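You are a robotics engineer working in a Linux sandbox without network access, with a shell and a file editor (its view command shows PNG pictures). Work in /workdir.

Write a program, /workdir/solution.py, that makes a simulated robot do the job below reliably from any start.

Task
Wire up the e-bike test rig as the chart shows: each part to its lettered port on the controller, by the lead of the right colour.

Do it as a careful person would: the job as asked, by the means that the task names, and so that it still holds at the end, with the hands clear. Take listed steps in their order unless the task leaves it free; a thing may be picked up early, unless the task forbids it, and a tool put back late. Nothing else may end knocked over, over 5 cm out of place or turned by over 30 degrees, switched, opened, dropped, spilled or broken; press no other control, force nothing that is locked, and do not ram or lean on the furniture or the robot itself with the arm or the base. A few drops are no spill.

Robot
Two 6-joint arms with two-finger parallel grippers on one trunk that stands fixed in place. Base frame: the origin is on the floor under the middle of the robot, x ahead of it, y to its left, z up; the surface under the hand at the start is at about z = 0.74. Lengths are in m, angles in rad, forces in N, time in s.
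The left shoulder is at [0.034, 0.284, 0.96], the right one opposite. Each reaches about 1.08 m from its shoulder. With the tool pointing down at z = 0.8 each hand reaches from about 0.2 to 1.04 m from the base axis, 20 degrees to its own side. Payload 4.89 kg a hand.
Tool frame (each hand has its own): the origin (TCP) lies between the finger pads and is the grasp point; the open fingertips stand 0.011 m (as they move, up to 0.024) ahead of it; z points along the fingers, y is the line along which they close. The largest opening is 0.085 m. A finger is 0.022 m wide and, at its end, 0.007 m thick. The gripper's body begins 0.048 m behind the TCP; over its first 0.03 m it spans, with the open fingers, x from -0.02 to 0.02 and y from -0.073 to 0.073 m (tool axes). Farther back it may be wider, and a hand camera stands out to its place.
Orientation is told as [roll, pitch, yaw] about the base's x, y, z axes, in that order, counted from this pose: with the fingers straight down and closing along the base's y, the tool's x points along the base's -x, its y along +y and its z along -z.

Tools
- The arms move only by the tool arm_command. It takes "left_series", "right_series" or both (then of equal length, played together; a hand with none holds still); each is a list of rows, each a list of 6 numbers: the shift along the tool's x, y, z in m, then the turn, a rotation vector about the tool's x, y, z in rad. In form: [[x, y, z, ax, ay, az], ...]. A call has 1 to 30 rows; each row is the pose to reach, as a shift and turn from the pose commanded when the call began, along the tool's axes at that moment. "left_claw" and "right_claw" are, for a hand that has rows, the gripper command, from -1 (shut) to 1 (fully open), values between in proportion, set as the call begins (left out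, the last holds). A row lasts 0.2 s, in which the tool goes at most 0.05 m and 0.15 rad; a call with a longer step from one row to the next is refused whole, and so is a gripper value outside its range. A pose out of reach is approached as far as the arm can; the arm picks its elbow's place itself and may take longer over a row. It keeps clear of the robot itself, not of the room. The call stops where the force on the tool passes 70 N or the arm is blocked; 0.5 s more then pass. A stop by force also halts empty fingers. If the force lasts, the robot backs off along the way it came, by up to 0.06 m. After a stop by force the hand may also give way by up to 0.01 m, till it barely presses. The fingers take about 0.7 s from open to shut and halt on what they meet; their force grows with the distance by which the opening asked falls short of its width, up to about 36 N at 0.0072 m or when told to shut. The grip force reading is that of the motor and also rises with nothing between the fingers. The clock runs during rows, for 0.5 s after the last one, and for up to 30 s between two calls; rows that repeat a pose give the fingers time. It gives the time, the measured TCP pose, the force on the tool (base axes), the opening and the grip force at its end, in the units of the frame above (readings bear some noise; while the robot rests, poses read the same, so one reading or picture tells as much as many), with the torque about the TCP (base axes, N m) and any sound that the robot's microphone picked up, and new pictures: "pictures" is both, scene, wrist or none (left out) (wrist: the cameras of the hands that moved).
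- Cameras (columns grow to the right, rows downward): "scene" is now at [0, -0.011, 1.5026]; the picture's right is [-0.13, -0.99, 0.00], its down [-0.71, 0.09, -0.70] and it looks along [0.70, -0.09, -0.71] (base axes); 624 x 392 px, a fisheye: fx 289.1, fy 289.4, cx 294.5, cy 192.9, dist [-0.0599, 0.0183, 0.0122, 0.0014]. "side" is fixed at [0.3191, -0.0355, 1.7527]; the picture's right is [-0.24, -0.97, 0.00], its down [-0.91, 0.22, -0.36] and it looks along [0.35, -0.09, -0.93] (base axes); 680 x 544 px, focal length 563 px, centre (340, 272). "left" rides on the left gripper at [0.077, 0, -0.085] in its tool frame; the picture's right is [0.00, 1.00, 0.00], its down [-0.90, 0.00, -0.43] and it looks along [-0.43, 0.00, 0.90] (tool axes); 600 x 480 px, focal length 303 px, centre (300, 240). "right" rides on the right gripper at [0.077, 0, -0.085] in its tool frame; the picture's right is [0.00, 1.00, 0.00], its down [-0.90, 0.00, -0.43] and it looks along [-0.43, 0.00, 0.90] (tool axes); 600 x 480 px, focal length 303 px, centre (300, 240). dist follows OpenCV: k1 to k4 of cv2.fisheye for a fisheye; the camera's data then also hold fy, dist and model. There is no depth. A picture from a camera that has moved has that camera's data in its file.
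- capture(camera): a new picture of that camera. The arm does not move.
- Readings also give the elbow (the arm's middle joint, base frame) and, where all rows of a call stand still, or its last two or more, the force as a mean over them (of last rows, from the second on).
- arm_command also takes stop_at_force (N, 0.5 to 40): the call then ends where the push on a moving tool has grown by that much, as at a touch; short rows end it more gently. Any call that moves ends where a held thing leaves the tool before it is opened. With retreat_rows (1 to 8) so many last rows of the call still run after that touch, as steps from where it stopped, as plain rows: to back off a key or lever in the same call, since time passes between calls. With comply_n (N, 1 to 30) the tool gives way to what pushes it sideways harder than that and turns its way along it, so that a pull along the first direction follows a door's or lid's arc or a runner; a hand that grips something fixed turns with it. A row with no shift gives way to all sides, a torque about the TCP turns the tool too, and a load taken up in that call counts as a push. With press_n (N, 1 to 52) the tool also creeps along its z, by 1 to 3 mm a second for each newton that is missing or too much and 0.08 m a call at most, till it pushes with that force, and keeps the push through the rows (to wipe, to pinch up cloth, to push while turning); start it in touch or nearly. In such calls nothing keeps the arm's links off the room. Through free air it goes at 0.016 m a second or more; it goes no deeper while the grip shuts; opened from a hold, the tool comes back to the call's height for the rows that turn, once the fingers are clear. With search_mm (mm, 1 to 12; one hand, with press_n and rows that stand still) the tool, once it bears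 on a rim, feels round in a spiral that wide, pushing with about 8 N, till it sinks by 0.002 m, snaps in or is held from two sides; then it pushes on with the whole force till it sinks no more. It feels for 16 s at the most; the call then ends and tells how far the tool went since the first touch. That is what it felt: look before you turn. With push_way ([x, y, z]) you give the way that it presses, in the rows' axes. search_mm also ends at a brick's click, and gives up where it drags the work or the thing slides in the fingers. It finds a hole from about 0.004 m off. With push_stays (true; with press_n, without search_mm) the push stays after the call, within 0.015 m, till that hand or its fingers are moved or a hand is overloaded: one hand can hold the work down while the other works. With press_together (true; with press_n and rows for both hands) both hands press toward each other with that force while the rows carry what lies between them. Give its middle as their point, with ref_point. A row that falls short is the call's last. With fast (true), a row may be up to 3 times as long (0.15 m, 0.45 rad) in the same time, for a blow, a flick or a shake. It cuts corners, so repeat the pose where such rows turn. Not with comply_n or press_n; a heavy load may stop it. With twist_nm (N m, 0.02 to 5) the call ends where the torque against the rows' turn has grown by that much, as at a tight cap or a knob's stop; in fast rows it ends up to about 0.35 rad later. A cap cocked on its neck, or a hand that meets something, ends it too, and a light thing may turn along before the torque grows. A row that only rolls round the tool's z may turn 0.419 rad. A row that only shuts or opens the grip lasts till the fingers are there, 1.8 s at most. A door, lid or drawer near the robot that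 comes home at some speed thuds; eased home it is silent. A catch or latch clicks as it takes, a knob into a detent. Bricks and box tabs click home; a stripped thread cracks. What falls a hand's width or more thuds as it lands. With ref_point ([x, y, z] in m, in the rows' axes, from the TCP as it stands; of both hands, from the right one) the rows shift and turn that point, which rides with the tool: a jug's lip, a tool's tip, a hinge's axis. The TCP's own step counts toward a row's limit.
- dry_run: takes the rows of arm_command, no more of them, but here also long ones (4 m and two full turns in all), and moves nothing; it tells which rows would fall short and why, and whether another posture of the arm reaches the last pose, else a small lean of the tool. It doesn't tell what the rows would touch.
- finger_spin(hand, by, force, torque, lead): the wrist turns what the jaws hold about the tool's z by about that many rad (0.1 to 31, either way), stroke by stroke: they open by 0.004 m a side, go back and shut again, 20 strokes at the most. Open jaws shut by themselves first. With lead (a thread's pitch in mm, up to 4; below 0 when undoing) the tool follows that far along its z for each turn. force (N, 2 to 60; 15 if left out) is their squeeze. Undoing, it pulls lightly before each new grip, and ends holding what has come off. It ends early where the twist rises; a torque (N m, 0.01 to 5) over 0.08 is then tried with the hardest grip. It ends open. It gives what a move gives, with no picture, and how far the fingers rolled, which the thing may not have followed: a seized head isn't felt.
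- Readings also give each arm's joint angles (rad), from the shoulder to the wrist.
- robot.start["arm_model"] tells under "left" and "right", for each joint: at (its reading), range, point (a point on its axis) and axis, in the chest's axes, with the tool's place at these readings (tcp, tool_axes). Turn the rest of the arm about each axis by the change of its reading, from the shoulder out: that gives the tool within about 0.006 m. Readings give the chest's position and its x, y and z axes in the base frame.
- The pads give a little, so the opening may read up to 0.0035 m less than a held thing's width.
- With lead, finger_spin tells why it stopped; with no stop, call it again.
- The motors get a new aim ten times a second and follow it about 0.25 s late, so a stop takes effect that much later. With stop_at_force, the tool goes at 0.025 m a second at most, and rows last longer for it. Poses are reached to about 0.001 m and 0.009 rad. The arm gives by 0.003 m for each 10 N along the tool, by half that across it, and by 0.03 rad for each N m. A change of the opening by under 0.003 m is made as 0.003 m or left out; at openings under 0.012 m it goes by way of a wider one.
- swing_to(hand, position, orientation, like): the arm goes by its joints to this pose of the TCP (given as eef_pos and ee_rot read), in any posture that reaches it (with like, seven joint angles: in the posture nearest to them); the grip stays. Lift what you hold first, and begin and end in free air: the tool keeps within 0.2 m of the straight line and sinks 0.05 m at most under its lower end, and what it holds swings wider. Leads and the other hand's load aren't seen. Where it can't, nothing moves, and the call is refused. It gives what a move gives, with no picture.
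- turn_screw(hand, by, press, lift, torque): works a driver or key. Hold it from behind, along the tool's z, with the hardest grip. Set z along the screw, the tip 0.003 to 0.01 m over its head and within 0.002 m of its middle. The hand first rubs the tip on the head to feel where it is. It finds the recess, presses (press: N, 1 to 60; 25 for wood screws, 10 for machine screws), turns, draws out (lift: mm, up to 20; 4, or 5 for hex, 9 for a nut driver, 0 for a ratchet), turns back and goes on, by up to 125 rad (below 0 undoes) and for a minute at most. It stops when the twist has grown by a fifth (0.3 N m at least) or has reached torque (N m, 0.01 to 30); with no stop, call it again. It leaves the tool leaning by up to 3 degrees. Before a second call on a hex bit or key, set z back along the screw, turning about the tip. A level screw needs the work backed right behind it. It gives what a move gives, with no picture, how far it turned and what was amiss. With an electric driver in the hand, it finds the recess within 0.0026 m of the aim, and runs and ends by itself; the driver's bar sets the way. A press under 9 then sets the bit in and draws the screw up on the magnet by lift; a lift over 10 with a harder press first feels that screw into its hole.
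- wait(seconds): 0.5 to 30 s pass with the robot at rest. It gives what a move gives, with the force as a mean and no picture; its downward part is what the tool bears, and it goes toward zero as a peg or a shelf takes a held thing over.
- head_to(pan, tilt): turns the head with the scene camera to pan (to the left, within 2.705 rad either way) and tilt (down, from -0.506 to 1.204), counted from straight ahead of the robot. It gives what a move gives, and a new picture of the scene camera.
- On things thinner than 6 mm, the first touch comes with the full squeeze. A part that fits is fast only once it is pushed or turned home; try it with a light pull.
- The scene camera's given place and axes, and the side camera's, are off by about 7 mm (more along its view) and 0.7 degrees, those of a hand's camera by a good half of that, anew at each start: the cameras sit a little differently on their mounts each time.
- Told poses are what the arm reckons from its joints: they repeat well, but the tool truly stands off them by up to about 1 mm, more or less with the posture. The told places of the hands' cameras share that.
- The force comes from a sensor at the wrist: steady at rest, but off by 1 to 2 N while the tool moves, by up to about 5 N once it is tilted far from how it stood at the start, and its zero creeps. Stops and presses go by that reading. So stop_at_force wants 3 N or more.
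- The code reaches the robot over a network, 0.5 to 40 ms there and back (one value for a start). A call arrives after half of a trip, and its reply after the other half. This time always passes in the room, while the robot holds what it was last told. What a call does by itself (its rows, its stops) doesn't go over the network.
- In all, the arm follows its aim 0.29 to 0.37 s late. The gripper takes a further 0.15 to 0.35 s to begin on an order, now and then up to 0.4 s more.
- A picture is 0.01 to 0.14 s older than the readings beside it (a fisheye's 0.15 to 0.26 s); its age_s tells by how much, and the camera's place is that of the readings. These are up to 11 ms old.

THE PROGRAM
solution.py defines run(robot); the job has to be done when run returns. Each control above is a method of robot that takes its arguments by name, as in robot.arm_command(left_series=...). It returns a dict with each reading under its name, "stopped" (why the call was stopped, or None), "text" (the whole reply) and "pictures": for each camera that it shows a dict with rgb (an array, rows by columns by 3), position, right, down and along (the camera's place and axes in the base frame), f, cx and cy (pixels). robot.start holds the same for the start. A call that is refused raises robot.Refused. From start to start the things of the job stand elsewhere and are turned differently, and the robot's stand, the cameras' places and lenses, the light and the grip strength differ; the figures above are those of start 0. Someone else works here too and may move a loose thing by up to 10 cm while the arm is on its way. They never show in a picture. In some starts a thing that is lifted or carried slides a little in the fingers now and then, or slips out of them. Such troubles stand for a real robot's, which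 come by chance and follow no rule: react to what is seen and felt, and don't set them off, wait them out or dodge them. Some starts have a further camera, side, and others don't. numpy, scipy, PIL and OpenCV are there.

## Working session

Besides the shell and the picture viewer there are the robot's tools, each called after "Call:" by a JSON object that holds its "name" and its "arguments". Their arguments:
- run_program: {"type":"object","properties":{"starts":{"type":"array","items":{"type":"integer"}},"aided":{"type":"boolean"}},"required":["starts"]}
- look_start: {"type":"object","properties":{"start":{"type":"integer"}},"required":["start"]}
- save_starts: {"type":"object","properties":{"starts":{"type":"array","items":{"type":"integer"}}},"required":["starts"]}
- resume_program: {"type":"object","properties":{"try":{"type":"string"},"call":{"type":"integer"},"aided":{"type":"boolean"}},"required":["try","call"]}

Start 0 reads:
t: 0.0
left_eef_pos: [0.5255, 0.1943, 1.0149]
left_ee_rot: [-0.003, -0.002, 0.0]
left_contact_force: [0.0, 0.0, 0.0]
left_ft_torque: [0.0, 0.0, 0.0]
left_finger_gap: 0.0852
left_gripper_force: 0.1
left_joint angles: [0.188, 0.068, 0.0, 1.834, 1.904, 1.567, 0.188]
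left_elbow: [0.087, 0.408, 1.384]
right_eef_pos: [0.6426, -0.3688, 1.0355]
right_ee_rot: [-0.002, 0.0, 0.001]
right_contact_force: [0.0, 0.0, 0.0]
right_ft_torque: [0.0, 0.0, 0.0]
right_finger_gap: 0.0852
right_gripper_force: 0.0
right_joint angles: [-0.143, 0.213, 0.0, 1.613, 1.826, 1.573, -0.143]
right_elbow: [0.15, -0.426, 1.3749]
chest position: [0.0, 0.0, 0.96]
chest axes: [[1.0, 0.0004, 0.0], [-0.0004, 1.0, 0.0], [0.0, 0.0, 1.0]]
head pan, tilt: [-0.127, 0.792]
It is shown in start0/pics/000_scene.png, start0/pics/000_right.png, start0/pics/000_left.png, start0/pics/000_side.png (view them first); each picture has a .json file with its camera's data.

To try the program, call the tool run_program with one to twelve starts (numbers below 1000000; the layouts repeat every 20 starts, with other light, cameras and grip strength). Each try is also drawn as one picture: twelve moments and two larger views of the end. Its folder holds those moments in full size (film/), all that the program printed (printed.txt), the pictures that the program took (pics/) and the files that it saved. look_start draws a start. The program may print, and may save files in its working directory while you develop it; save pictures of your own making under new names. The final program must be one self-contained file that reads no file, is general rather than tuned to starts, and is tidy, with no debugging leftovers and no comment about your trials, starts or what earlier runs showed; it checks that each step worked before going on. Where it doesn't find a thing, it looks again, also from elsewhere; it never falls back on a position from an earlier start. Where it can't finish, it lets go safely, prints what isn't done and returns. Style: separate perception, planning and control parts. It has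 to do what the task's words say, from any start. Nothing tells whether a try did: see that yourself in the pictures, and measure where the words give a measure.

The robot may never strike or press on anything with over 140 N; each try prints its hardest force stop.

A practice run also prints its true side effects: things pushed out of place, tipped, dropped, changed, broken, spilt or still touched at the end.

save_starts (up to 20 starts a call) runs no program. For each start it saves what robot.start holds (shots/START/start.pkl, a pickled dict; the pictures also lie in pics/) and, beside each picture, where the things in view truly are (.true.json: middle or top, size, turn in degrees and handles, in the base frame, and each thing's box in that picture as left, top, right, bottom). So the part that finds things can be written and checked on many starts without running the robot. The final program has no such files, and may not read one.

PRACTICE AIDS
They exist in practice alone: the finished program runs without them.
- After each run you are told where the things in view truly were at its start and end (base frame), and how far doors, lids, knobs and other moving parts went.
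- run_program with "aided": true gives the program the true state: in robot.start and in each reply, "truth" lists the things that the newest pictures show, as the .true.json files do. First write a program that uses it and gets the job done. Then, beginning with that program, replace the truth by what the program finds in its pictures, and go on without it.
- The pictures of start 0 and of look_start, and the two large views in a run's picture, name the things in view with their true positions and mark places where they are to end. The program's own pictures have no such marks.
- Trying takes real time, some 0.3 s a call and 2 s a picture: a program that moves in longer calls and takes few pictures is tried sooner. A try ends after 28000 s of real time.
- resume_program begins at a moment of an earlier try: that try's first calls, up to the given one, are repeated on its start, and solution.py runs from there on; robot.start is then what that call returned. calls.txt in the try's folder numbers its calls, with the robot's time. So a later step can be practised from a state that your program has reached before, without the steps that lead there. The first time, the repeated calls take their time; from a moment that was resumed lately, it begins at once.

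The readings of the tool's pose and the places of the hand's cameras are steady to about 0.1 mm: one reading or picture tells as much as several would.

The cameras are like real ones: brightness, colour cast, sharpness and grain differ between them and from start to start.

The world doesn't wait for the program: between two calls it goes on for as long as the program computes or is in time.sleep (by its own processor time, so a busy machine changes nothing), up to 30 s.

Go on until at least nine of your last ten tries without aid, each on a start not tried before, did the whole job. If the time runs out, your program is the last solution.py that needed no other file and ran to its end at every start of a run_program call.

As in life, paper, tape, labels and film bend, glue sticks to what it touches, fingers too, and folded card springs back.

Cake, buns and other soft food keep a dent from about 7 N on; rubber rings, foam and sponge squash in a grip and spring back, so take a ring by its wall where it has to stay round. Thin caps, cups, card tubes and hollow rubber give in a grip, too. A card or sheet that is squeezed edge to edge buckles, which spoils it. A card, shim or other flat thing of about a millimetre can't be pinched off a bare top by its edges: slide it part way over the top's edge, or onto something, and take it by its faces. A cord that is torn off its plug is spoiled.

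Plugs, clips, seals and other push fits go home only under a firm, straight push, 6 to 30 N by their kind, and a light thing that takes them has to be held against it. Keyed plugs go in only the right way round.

```bash
cd /workdir; ls -laR . | head -50; cat start0/pics/*.json; nproc; free -g; python3 -c "import sys, numpy, scipy, cv2, PIL; print(sys.version, numpy.__version__, scipy.__version__, cv2.__version__, PIL.__version__)"; pip list 2>/dev/null
```

```text
.:
total 16
drwxr-xr-x  4 agent agent 4096 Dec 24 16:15 .
drwxr-xr-x 22 root  root  4096 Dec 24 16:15 ..
drwxr-xr-x  2 agent agent 4096 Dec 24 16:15 pics
drwxr-xr-x  3 agent agent 4096 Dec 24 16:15 start0

./pics:
total 8
drwxr-xr-x 2 agent agent 4096 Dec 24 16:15 .
drwxr-xr-x 4 agent agent 4096 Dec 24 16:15 ..

./start0:
total 12
drwxr-xr-x 3 agent agent 4096 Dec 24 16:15 .
drwxr-xr-x 4 agent agent 4096 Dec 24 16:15 ..
drwxr-xr-x 2 agent agent 4096 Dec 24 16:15 pics

./start0/pics:
total 1664
drwxr-xr-x 2 agent agent   4096 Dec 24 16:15 .
drwxr-xr-x 3 agent agent   4096 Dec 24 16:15 ..
-rw-r--r-- 1 agent agent    192 Jan  1  1970 000_left.json
-rw-r--r-- 1 agent agent 378931 Jan  1  1970 000_left.png
-rw-r--r-- 1 agent agent    195 Jan  1  1970 000_right.json
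-rw-r--r-- 1 agent agent 437032 Jan  1  1970 000_right.png
-rw-r--r-- 1 agent agent    269 Jan  1  1970 000_scene.json
-rw-r--r-- 1 agent agent 328724 Jan  1  1970 000_scene.png
-rw-r--r-- 1 agent agent    200 Jan  1  1970 000_side.json
-rw-r--r-- 1 agent agent 525352 Jan  1  1970 000_side.png
{"position": [0.4492, 0.1941, 1.1], "right": [0.0004, 1.0, -0.0032], "down": [0.9021, 0.0009, 0.4315], "along": [0.4315, -0.003, -0.9021], "f": 303.4, "cx": 300.0, "cy": 240.0, "age_s": 0.033}{"position": [0.5666, -0.3682, 1.12], "right": [-0.0008, 1.0, -0.002], "down": [0.9023, 0.0016, 0.4311], "along": [0.4312, -0.0014, -0.9023], "f": 303.4, "cx": 300.0, "cy": 240.0, "age_s": 0.033}{"position": [0.0, -0.011, 1.5026], "right": [-0.126, -0.992, 0.0], "down": [-0.7069, 0.0898, -0.7016], "along": [0.696, -0.0884, -0.7125], "f": 289.1, "cx": 294.5, "cy": 192.9, "fy": 289.4, "dist": [-0.0599, 0.0183, 0.0122, 0.0014], "model": "fisheye", "age_s": 0.219}{"position": [0.3191, -0.0355, 1.7527], "right": [-0.2396, -0.9709, 0.0], "down": [-0.9052, 0.2234, -0.3614], "along": [0.3509, -0.0866, -0.9324], "f": 563.1, "cx": 340.0, "cy": 272.0, "age_s": 0.081}2
               total        used        free      shared  buff/cache   available
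Mem:               3           0           3           0           0           3
Swap:              0           0           0
3.13.15 (main, Aug  5 2026, 12:25:43) [GCC 15.3.0] 2.3.5 1.16.1 4.12.0 12.3.0
```

View /workdir/start0/pics/000_scene.png

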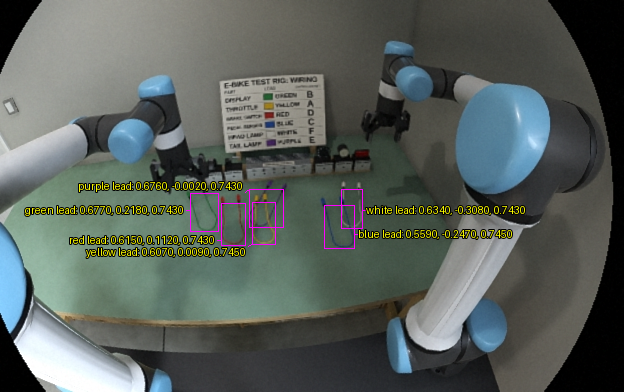

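View /workdir/start0/pics/000_right.png

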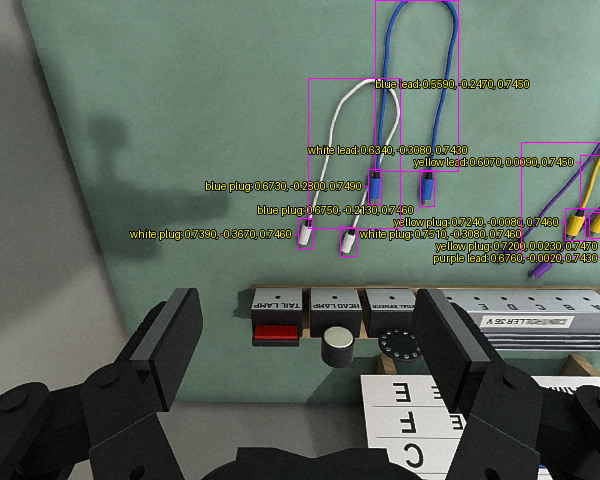

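View /workdir/start0/pics/000_left.png

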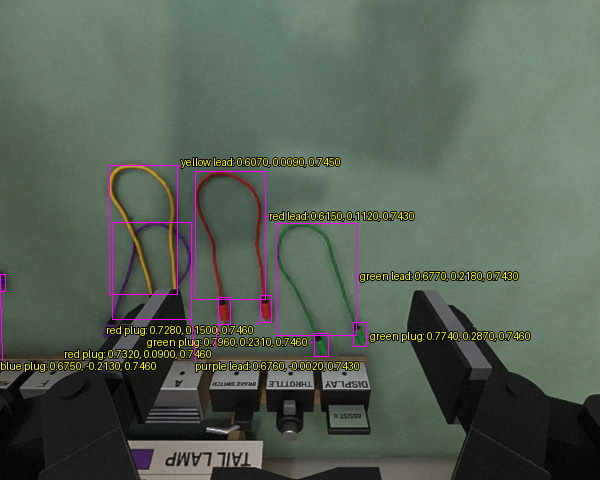

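View /workdir/start0/pics/000_side.png

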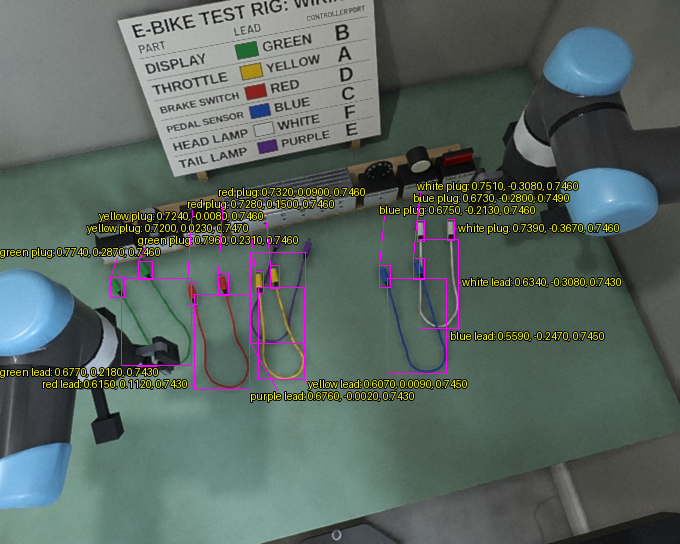

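Call:
{"name": "save_starts", "arguments": {"starts": [0,1,2,3,4,5,6,7,8,9,10,11,12,13,14,15,16,17,18,19]}}

```text
shots/0: start.pkl, pics/000_scene.true.json, pics/000_right.true.json, pics/000_left.true.json, pics/000_side.true.json
shots/1: start.pkl, pics/000_scene.true.json, pics/000_right.true.json, pics/000_left.true.json, pics/000_side.true.json
shots/2: start.pkl, pics/000_scene.true.json, pics/000_right.true.json, pics/000_left.true.json, pics/000_side.true.json
shots/3: start.pkl, pics/000_scene.true.json, pics/000_right.true.json, pics/000_left.true.json, pics/000_side.true.json
shots/4: start.pkl, pics/000_scene.true.json, pics/000_right.true.json, pics/000_left.true.json, pics/000_side.true.json
shots/5: start.pkl, pics/000_scene.true.json, pics/000_right.true.json, pics/000_left.true.json, pics/000_side.true.json
shots/6: start.pkl, pics/000_scene.true.json, pics/000_right.true.json, pics/000_left.true.json, pics/000_side.true.json
shots/7: start.pkl, pics/000_scene.true.json, pics/000_right.true.json, pics/000_left.true.json, pics/000_side.true.json
shots/8: start.pkl, pics/000_scene.true.json, pics/000_right.true.json, pics/000_left.true.json, pics/000_side.true.json
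shots/9: start.pkl, pics/000_scene.true.json, pics/000_right.true.json, pics/000_left.true.json, pics/000_side.true.json
shots/10: start.pkl, pics/000_scene.true.json, pics/000_right.true.json, pics/000_left.true.json, pics/000_side.true.json
shots/11: start.pkl, pics/000_scene.true.json, pics/000_right.true.json, pics/000_left.true.json, pics/000_side.true.json
shots/12: start.pkl, pics/000_scene.true.json, pics/000_right.true.json, pics/000_left.true.json, pics/000_side.true.json
shots/13: start.pkl, pics/000_scene.true.json, pics/000_right.true.json, pics/000_left.true.json, pics/000_side.true.json
shots/14: start.pkl, pics/000_scene.true.json, pics/000_right.true.json, pics/000_left.true.json, pics/000_side.true.json
shots/15: start.pkl, pics/000_scene.true.json, pics/000_right.true.json, pics/000_left.true.json, pics/000_side.true.json
shots/16: start.pkl, pics/000_scene.true.json, pics/000_right.true.json, pics/000_left.true.json, pics/000_side.true.json
shots/17: start.pkl, pics/000_scene.true.json, pics/000_right.true.json, pics/000_left.true.json, pics/000_side.true.json
shots/18: start.pkl, pics/000_scene.true.json, pics/000_right.true.json, pics/000_left.true.json, pics/000_side.true.json
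shots/19: start.pkl, pics/000_scene.true.json, pics/000_right.true.json, pics/000_left.true.json, pics/000_side.true.json
```

```bash
cd /workdir; ls -la shots/0 shots/0/pics; cat shots/0/pics/000_side.true.json; echo; python3 -c "
import pickle
d=pickle.load(open('shots/0/start.pkl','rb'))
for k,v in d.items():
    if k=='pictures':
        for c,p in v.items(): print(c,{a:(b if a!='rgb' else b.shape) for a,b in p.items()})
    else: print(k,repr(v))
"
```

```text
shots/0:
total 3508
drwxr-xr-x  3 agent agent    4096 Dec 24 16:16 .
drwxr-xr-x 22 agent agent    4096 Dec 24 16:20 ..
drwxr-xr-x  2 agent agent    4096 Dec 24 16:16 pics
-rw-r--r--  1 agent agent 3576787 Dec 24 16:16 start.pkl

shots/0/pics:
total 1704
drwxr-xr-x 2 agent agent   4096 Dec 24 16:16 .
drwxr-xr-x 3 agent agent   4096 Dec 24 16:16 ..
-rw-r--r-- 1 agent agent    192 Jan  1  1970 000_left.json
-rw-r--r-- 1 agent agent 387999 Jan  1  1970 000_left.png
-rw-r--r-- 1 agent agent   2791 Jan  1  1970 000_left.true.json
-rw-r--r-- 1 agent agent    195 Jan  1  1970 000_right.json
-rw-r--r-- 1 agent agent 447380 Jan  1  1970 000_right.png
-rw-r--r-- 1 agent agent   2821 Jan  1  1970 000_right.true.json
-rw-r--r-- 1 agent agent    269 Jan  1  1970 000_scene.json
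-rw-r--r-- 1 agent agent 334815 Jan  1  1970 000_scene.png
-rw-r--r-- 1 agent agent   2708 Jan  1  1970 000_scene.true.json
-rw-r--r-- 1 agent agent    200 Jan  1  1970 000_side.json
-rw-r--r-- 1 agent agent 526333 Jan  1  1970 000_side.png
-rw-r--r-- 1 agent agent   2998 Jan  1  1970 000_side.true.json
{"time_s": 0.0, "things": [{"name": "green lead", "centre": [0.677, 0.218, 0.743], "corners": [[0.601, 0.21, 0.742], [0.613, 0.175, 0.742], [0.776, 0.224, 0.746], [0.755, 0.28, 0.746]], "top_z": 0.747, "box": [121, 278, 191, 365]}, {"name": "green plug", "centre": [0.774, 0.287, 0.746], "size": [0.013, 0.013, 0.046], "yaw": -69.0, "tilt": 90, "foot_top_z": [0.74, 0.753], "box": [110, 277, 124, 297]}, {"name": "green plug", "centre": [0.796, 0.231, 0.746], "size": [0.013, 0.013, 0.046], "yaw": -69.0, "tilt": 90, "foot_top_z": [0.74, 0.753], "box": [138, 261, 152, 279]}, {"name": "yellow lead", "centre": [0.607, 0.009, 0.745], "corners": [[0.535, 0.025, 0.742], [0.536, -0.019, 0.743], [0.703, -0.008, 0.746], [0.699, 0.026, 0.747]], "top_z": 0.747, "box": [258, 287, 304, 379]}, {"name": "yellow plug", "centre": [0.72, 0.023, 0.747], "size": [0.013, 0.013, 0.046], "yaw": -96.0, "tilt": 90, "foot_top_z": [0.739, 0.754], "box": [255, 271, 263, 293]}, {"name": "yellow plug", "centre": [0.724, -0.008, 0.746], "size": [0.013, 0.013, 0.046], "yaw": -90.0, "tilt": 90, "foot_top_z": [0.74, 0.753], "box": [270, 265, 279, 288]}, {"name": "red lead", "centre": [0.615, 0.112, 0.743], "corners": [[0.551, 0.137, 0.742], [0.545, 0.082, 0.742], [0.711, 0.088, 0.746], [0.707, 0.148, 0.746]], "top_z": 0.747, "box": [194, 294, 249, 389]}, {"name": "red plug", "centre": [0.728, 0.15, 0.746], "size": [0.013, 0.013, 0.046], "yaw": -86.0, "tilt": 90, "foot_top_z": [0.74, 0.753], "box": [187, 282, 197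, 304]}, {"name": "red plug", "centre": [0.732, 0.09, 0.746], "size": [0.013, 0.013, 0.046], "yaw": -86.0, "tilt": 90, "foot_top_z": [0.74, 0.753], "box": [218, 273, 228, 295]}, {"name": "blue lead", "centre": [0.559, -0.247, 0.745], "corners": [[0.488, -0.222, 0.742], [0.487, -0.273, 0.742], [0.652, -0.28, 0.751], [0.654, -0.214, 0.746]], "top_z": 0.752, "box": [387, 278, 446, 373]}, {"name": "blue plug", "centre": [0.675, -0.213, 0.746], "size": [0.013, 0.013, 0.046], "yaw": -89.0, "tilt": 90, "foot_top_z": [0.74, 0.753], "box": [379, 265, 390, 287]}, {"name": "blue plug", "centre": [0.673, -0.28, 0.749], "size": [0.013, 0.013, 0.046], "yaw": -89.0, "tilt": 85, "foot_top_z": [0.74, 0.759], "box": [413, 258, 424, 279]}, {"name": "white lead", "centre": [0.634, -0.308, 0.743], "corners": [[0.557, -0.306, 0.742], [0.719, -0.362, 0.746], [0.731, -0.302, 0.746], [0.571, -0.267, 0.742]], "top_z": 0.747, "box": [419, 239, 458, 328]}, {"name": "white plug", "centre": [0.751, -0.308, 0.746], "size": [0.013, 0.013, 0.046], "yaw": -105.0, "tilt": 90, "foot_top_z": [0.74, 0.753], "box": [417, 220, 424, 241]}, {"name": "white plug", "centre": [0.739, -0.367, 0.746], "size": [0.013, 0.013, 0.046], "yaw": -105.0, "tilt": 90, "foot_top_z": [0.74, 0.753], "box": [447, 219, 454, 240]}, {"name": "purple lead", "centre": [0.676, -0.002, 0.743], "corners": [[0.6, 0.008, 0.742], [0.746, -0.072, 0.746], [0.774, -0.018, 0.746], [0.626, 0.049, 0.742]], "top_z": 0.747, "box": [250, 252, 305, 343]}]}
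stopped None
text 't: 0.0\nleft_eef_pos: [0.5255, 0.1943, 1.0149]\nleft_ee_rot: [-0.003, -0.002, 0.0]\nleft_contact_force: [0.0, 0.0, 0.0]\nleft_ft_torque: [0.0, 0.0, 0.0]\nleft_finger_gap: 0.0852\nleft_gripper_force: 0.1\nleft_joint angles: [0.188, 0.068, 0.0, 1.834, 1.904, 1.567, 0.188]\nleft_elbow: [0.087, 0.408, 1.384]\nright_eef_pos: [0.6426, -0.3688, 1.0355]\nright_ee_rot: [-0.002, 0.0, 0.001]\nright_contact_force: [0.0, 0.0, 0.0]\nright_ft_torque: [0.0, 0.0, 0.0]\nright_finger_gap: 0.0852\nright_gripper_force: 0.0\nright_joint angles: [-0.143, 0.213, 0.0, 1.613, 1.826, 1.573, -0.143]\nright_elbow: [0.15, -0.426, 1.3749]\nchest position: [0.0, 0.0, 0.96]\nchest axes: [[1.0, 0.0004, 0.0], [-0.0004, 1.0, 0.0], [0.0, 0.0, 1.0]]\nhead pan, tilt: [-0.127, 0.792]'
t 0.0
left_eef_pos [0.5255, 0.1943, 1.0149]
left_ee_rot [-0.003, -0.002, 0.0]
left_contact_force [0.0, 0.0, 0.0]
left_ft_torque [0.0, 0.0, 0.0]
left_finger_gap 0.0852
left_gripper_force 0.1
left_joint angles [0.188, 0.068, 0.0, 1.834, 1.904, 1.567, 0.188]
left_elbow [0.087, 0.408, 1.384]
right_eef_pos [0.6426, -0.3688, 1.0355]
right_ee_rot [-0.002, 0.0, 0.001]
right_contact_force [0.0, 0.0, 0.0]
right_ft_torque [0.0, 0.0, 0.0]
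right_finger_gap 0.0852
right_gripper_force 0.0
right_joint angles [-0.143, 0.213, 0.0, 1.613, 1.826, 1.573, -0.143]
right_elbow [0.15, -0.426, 1.3749]
chest position [0.0, 0.0, 0.96]
chest axes [[1.0, 0.0004, 0.0], [-0.0004, 1.0, 0.0], [0.0, 0.0, 1.0]]
head pan, tilt [-0.127, 0.792]
scene {'position': array([ 0.    , -0.011 ,  1.5026]), 'right': array([-0.126, -0.992,  0.   ]), 'down': array([-0.7069,  0.0898, -0.7016]), 'along': array([ 0.696 , -0.0884, -0.7125]), 'f': 289.1, 'cx': 294.5, 'cy': 192.9, 'fy': 289.4, 'dist': array([-0.0599,  0.0183,  0.0122,  0.0014]), 'model': 'fisheye', 'age_s': 0.219, 'rgb': (392, 624, 3)}
right {'position': array([ 0.5666, -0.3682,  1.12  ]), 'right': array([-8.e-04,  1.e+00, -2.e-03]), 'down': array([0.9023, 0.0016, 0.4311]), 'along': array([ 0.4312, -0.0014, -0.9023]), 'f': 303.4, 'cx': 300.0, 'cy': 240.0, 'age_s': 0.033, 'rgb': (480, 600, 3)}
left {'position': array([0.4492, 0.1941, 1.1   ]), 'right': array([ 4.0e-04,  1.0e+00, -3.2e-03]), 'down': array([9.021e-01, 9.000e-04, 4.315e-01]), 'along': array([ 0.4315, -0.003 , -0.9021]), 'f': 303.4, 'cx': 300.0, 'cy': 240.0, 'age_s': 0.033, 'rgb': (480, 600, 3)}
side {'position': array([ 0.3191, -0.0355,  1.7527]), 'right': array([-0.2396, -0.9709,  0.    ]), 'down': array([-0.9052,  0.2234, -0.3614]), 'along': array([ 0.3509, -0.0866, -0.9324]), 'f': 563.1, 'cx': 340.0, 'cy': 272.0, 'age_s': 0.081, 'rgb': (544, 680, 3)}
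arm_model {'left': {'at': [0.18867, 0.06754, 0.0, 1.83434, 1.90346, 1.568, 0.18815], 'range': [[-2.96706, 2.96706], [-1.65806, 1.95477], [0.0, 0.0], [0.03491, 2.86234], [-1.15192, 4.76475], [-2.96706, 2.96706], [-3.05433, 3.05433]], 'point': [[0.06, 0.42, 0.0], [0.0341, 0.2844, 0.0], [0.0341, 0.2844, 0.0], [0.0869, 0.4077, 0.424], [0.451, 0.3382, 0.2966], [0.4272, 0.2135, 0.2966], [0.5255, 0.1944, 0.1968]], 'axis': [[0.0, 0.0, -1.0], [0.1875, 0.9823, 0.0], [0.0, 0.0, 0.0], [0.1875, 0.9823, 0.0], [-0.1875, -0.9823, 0.0], [0.9823, -0.1875, 0.0016], [-0.0011, 0.0031, 1.0]], 'slides': [False, False, False, False, False, False, False], 'tcp': [0.5257, 0.194, 0.0547], 'tool_axes': [[-1.0, 0.0005, -0.0011], [0.0005, 1.0, -0.0031], [0.0011, -0.0031, -1.0]]}, 'right': {'at': [-0.14294, 0.21206, 0.0, 1.61181, 1.82509, 1.57289, -0.14382], 'range': [[-2.96706, 2.96706], [-1.65806, 1.95477], [0.0, 0.0], [0.03491, 2.86234], [-1.15192, 4.76475], [-2.96706, 2.96706], [-3.05433, 3.05433]], 'point': [[0.06, -0.42, 0.0], [0.0797, -0.2834, 0.0], [0.0797, -0.2834, 0.0], [0.1496, -0.4258, 0.4155], [0.5252, -0.4799, 0.3173], [0.5433, -0.3542, 0.3173], [0.6423, -0.3686, 0.2174]], 'axis': [[0.0, 0.0, 1.0], [0.1425, 0.9898, 0.0], [0.0, 0.0, 0.0], [0.1425, 0.9898, 0.0], [-0.1425, -0.9898, 0.0], [-0.9898, 0.1425, -0.001], [0.0007, -0.0022, -1.0]], 'slides': [False, False, False, False, False, False, False], 'tcp': [0.6424, -0.369, 0.0753], 'tool_axes': [[-1.0, -0.0008, -0.0007], [-0.0008, 1.0, -0.0022], [0.0007, -0.0022, -1.0]]}}
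```

```bash
cd /workdir; mkdir -p v; cat > mont.py <<'E'
import pickle, numpy as np, cv2, sys
def load(s): return pickle.load(open(f'shots/{s}/start.pkl','rb'))
if __name__=='__main__':
    for s in range(20):
        d=load(s); print(s, list(d['pictures']), d['left_eef_pos'], d['right_eef_pos'], d['head pan, tilt'], d['chest position'], d['chest axes'][0], d['pictures']['scene']['position'])
    for k in range(0,20,4):
        ims=[]
        for s in range(k,k+4):
            im=load(s)['pictures']['scene']['rgb'][30:300,110:480]
            im=cv2.resize(im,None,fx=2.4,fy=2.4,interpolation=cv2.INTER_CUBIC)
            cv2.putText(im,str(s),(10,30),0,1,(255,255,0),2)
            ims.append(im)
        M=np.vstack([np.hstack(ims[:2]),np.hstack(ims[2:])])
        cv2.imwrite(f'v/scene{k}.png',M[...,::-1])
E
python3 mont.py
```

```text
0 ['scene', 'right', 'left', 'side'] [0.5255, 0.1943, 1.0149] [0.6426, -0.3688, 1.0355] [-0.127, 0.792] [0.0, 0.0, 0.96] [1.0, 0.0004, 0.0] [ 0.     -0.011   1.5026]
1 ['scene', 'right', 'left', 'side'] [0.5692, 0.2004, 1.0885] [0.59, -0.2464, 1.0292] [-0.124, 0.873] [-0.0001, 0.0001, 0.9599] [1.0, 0.0, 0.0] [-0.0044 -0.0101  1.4958]
2 ['scene', 'right', 'left', 'side'] [0.5617, 0.2826, 1.0509] [0.5781, -0.24, 1.0814] [0.25, 0.995] [0.0, 0.0, 0.96] [1.0, 0.0, 0.0] [-0.0138  0.0185  1.4863]
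3 ['scene', 'right', 'left', 'side'] [0.5294, 0.1826, 1.0905] [0.6405, -0.3233, 1.093] [0.168, 0.808] [0.0001, 0.0001, 0.96] [1.0, 0.0004, 0.0] [-1.3000e-03  1.4200e-02  1.5013e+00]
4 ['scene', 'right', 'left', 'side'] [0.5089, 0.2367, 1.0994] [0.6258, -0.2106, 1.0517] [-0.269, 1.035] [0.0001, 0.0002, 0.9602] [1.0, 0.0, 0.0] [-0.017  -0.0191  1.4833]
5 ['scene', 'right', 'left', 'side'] [0.6243, 0.2168, 1.0936] [0.5945, -0.2683, 1.0743] [-0.415, 0.602] [0.0, 0.0001, 0.96] [1.0, 0.0, 0.0] [ 1.00e-03 -3.83e-02  1.52e+00]
6 ['scene', 'right', 'left', 'side'] [0.582, 0.2185, 1.0194] [0.6228, -0.314, 1.1088] [-0.204, 0.956] [-0.0001, 0.0001, 0.9599] [1.0, 0.0004, 0.0] [-0.0105 -0.0156  1.4893]
7 ['scene', 'right', 'left', 'side'] [0.6302, 0.2444, 1.0883] [0.701, -0.327, 1.0413] [0.042, 0.759] [0.0001, -0.0002, 0.9601] [1.0, 0.0004, 0.0] [0.0024 0.0037 1.5056]
8 ['scene', 'right', 'left', 'side'] [0.6412, 0.3207, 1.0244] [0.5585, -0.2652, 1.0228] [0.019, 0.787] [-0.0, 0.0001, 0.9599] [1.0, 0.0, 0.0] [1.0000e-03 1.6000e-03 1.5032e+00]
9 ['scene', 'right', 'left', 'side'] [0.4826, 0.2853, 1.0983] [0.5332, -0.1726, 1.1116] [-0.084, 0.918] [-0.0001, -0.0001, 0.9601] [1.0, 0.0, 0.0] [-0.0068 -0.0067  1.4922]
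10 ['scene', 'right', 'left', 'side'] [0.7051, 0.3257, 1.0169] [0.5845, -0.2999, 1.0424] [-0.454, 1.063] [-0.0001, -0.0001, 0.96] [1.0, 0.0, 0.0] [-0.0235 -0.0305  1.4813]
11 ['scene', 'right', 'left', 'side'] [0.5185, 0.2125, 1.0947] [0.6154, -0.1894, 1.0621] [-0.457, 1.134] [0.0001, 0.0002, 0.96] [1.0, 0.0, 0.0] [-0.0285 -0.0283  1.4767]
12 ['scene', 'right', 'left', 'side'] [0.5662, 0.2316, 1.0338] [0.5243, -0.1976, 1.0167] [-0.084, 0.815] [-0.0001, 0.0001, 0.96] [1.0, 0.0, 0.0] [-7.0000e-04 -7.1000e-03  1.5007e+00]
13 ['scene', 'right', 'left', 'side'] [0.5893, 0.2285, 1.012] [0.6212, -0.2147, 1.0145] [0.183, 0.771] [0.0001, -0.0001, 0.96] [1.0, 0.0, 0.0] [3.0000e-04 1.6000e-02 1.5045e+00]
14 ['scene', 'right', 'left', 'side'] [0.4906, 0.2716, 1.086] [0.6446, -0.2928, 1.0816] [-0.093, 0.836] [-0.0001, 0.0001, 0.9599] [1.0, 0.0004, 0.0] [-0.0019 -0.0078  1.499 ]
15 ['scene', 'right', 'left', 'side'] [0.5093, 0.2341, 1.0598] [0.578, -0.2642, 1.0407] [-0.291, 1.03] [-0.0001, -0.0002, 0.9602] [1.0, 0.0, 0.0] [-0.0171 -0.0207  1.4837]
16 ['scene', 'right', 'left', 'side'] [0.5222, 0.2043, 1.0924] [0.6144, -0.3495, 1.1157] [0.096, 0.93] [0.0001, -0.0, 0.9598] [1.0, 0.0, 0.0] [-0.0077  0.0075  1.4912]
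17 ['scene', 'right', 'left', 'side'] [0.5827, 0.2168, 1.0734] [0.5374, -0.159, 1.0816] [-0.012, 0.838] [0.0001, -0.0001, 0.9599] [1.0, 0.0, 0.0] [-1.7000e-03 -1.1000e-03  1.4988e+00]
18 ['scene', 'right', 'left', 'side'] [0.5392, 0.1542, 1.056] [0.5746, -0.2782, 1.0854] [-0.265, 0.843] [0.0001, -0.0, 0.9602] [1.0, 0.0, 0.0] [-0.005  -0.022   1.4983]
19 ['scene', 'right', 'left', 'side'] [0.543, 0.2953, 1.0286] [0.6656, -0.2828, 1.0615] [0.143, 0.799] [-0.0, 0.0001, 0.96] [1.0, 0.0, 0.0] [-6.000e-04  1.230e-02  1.502e+00]
```

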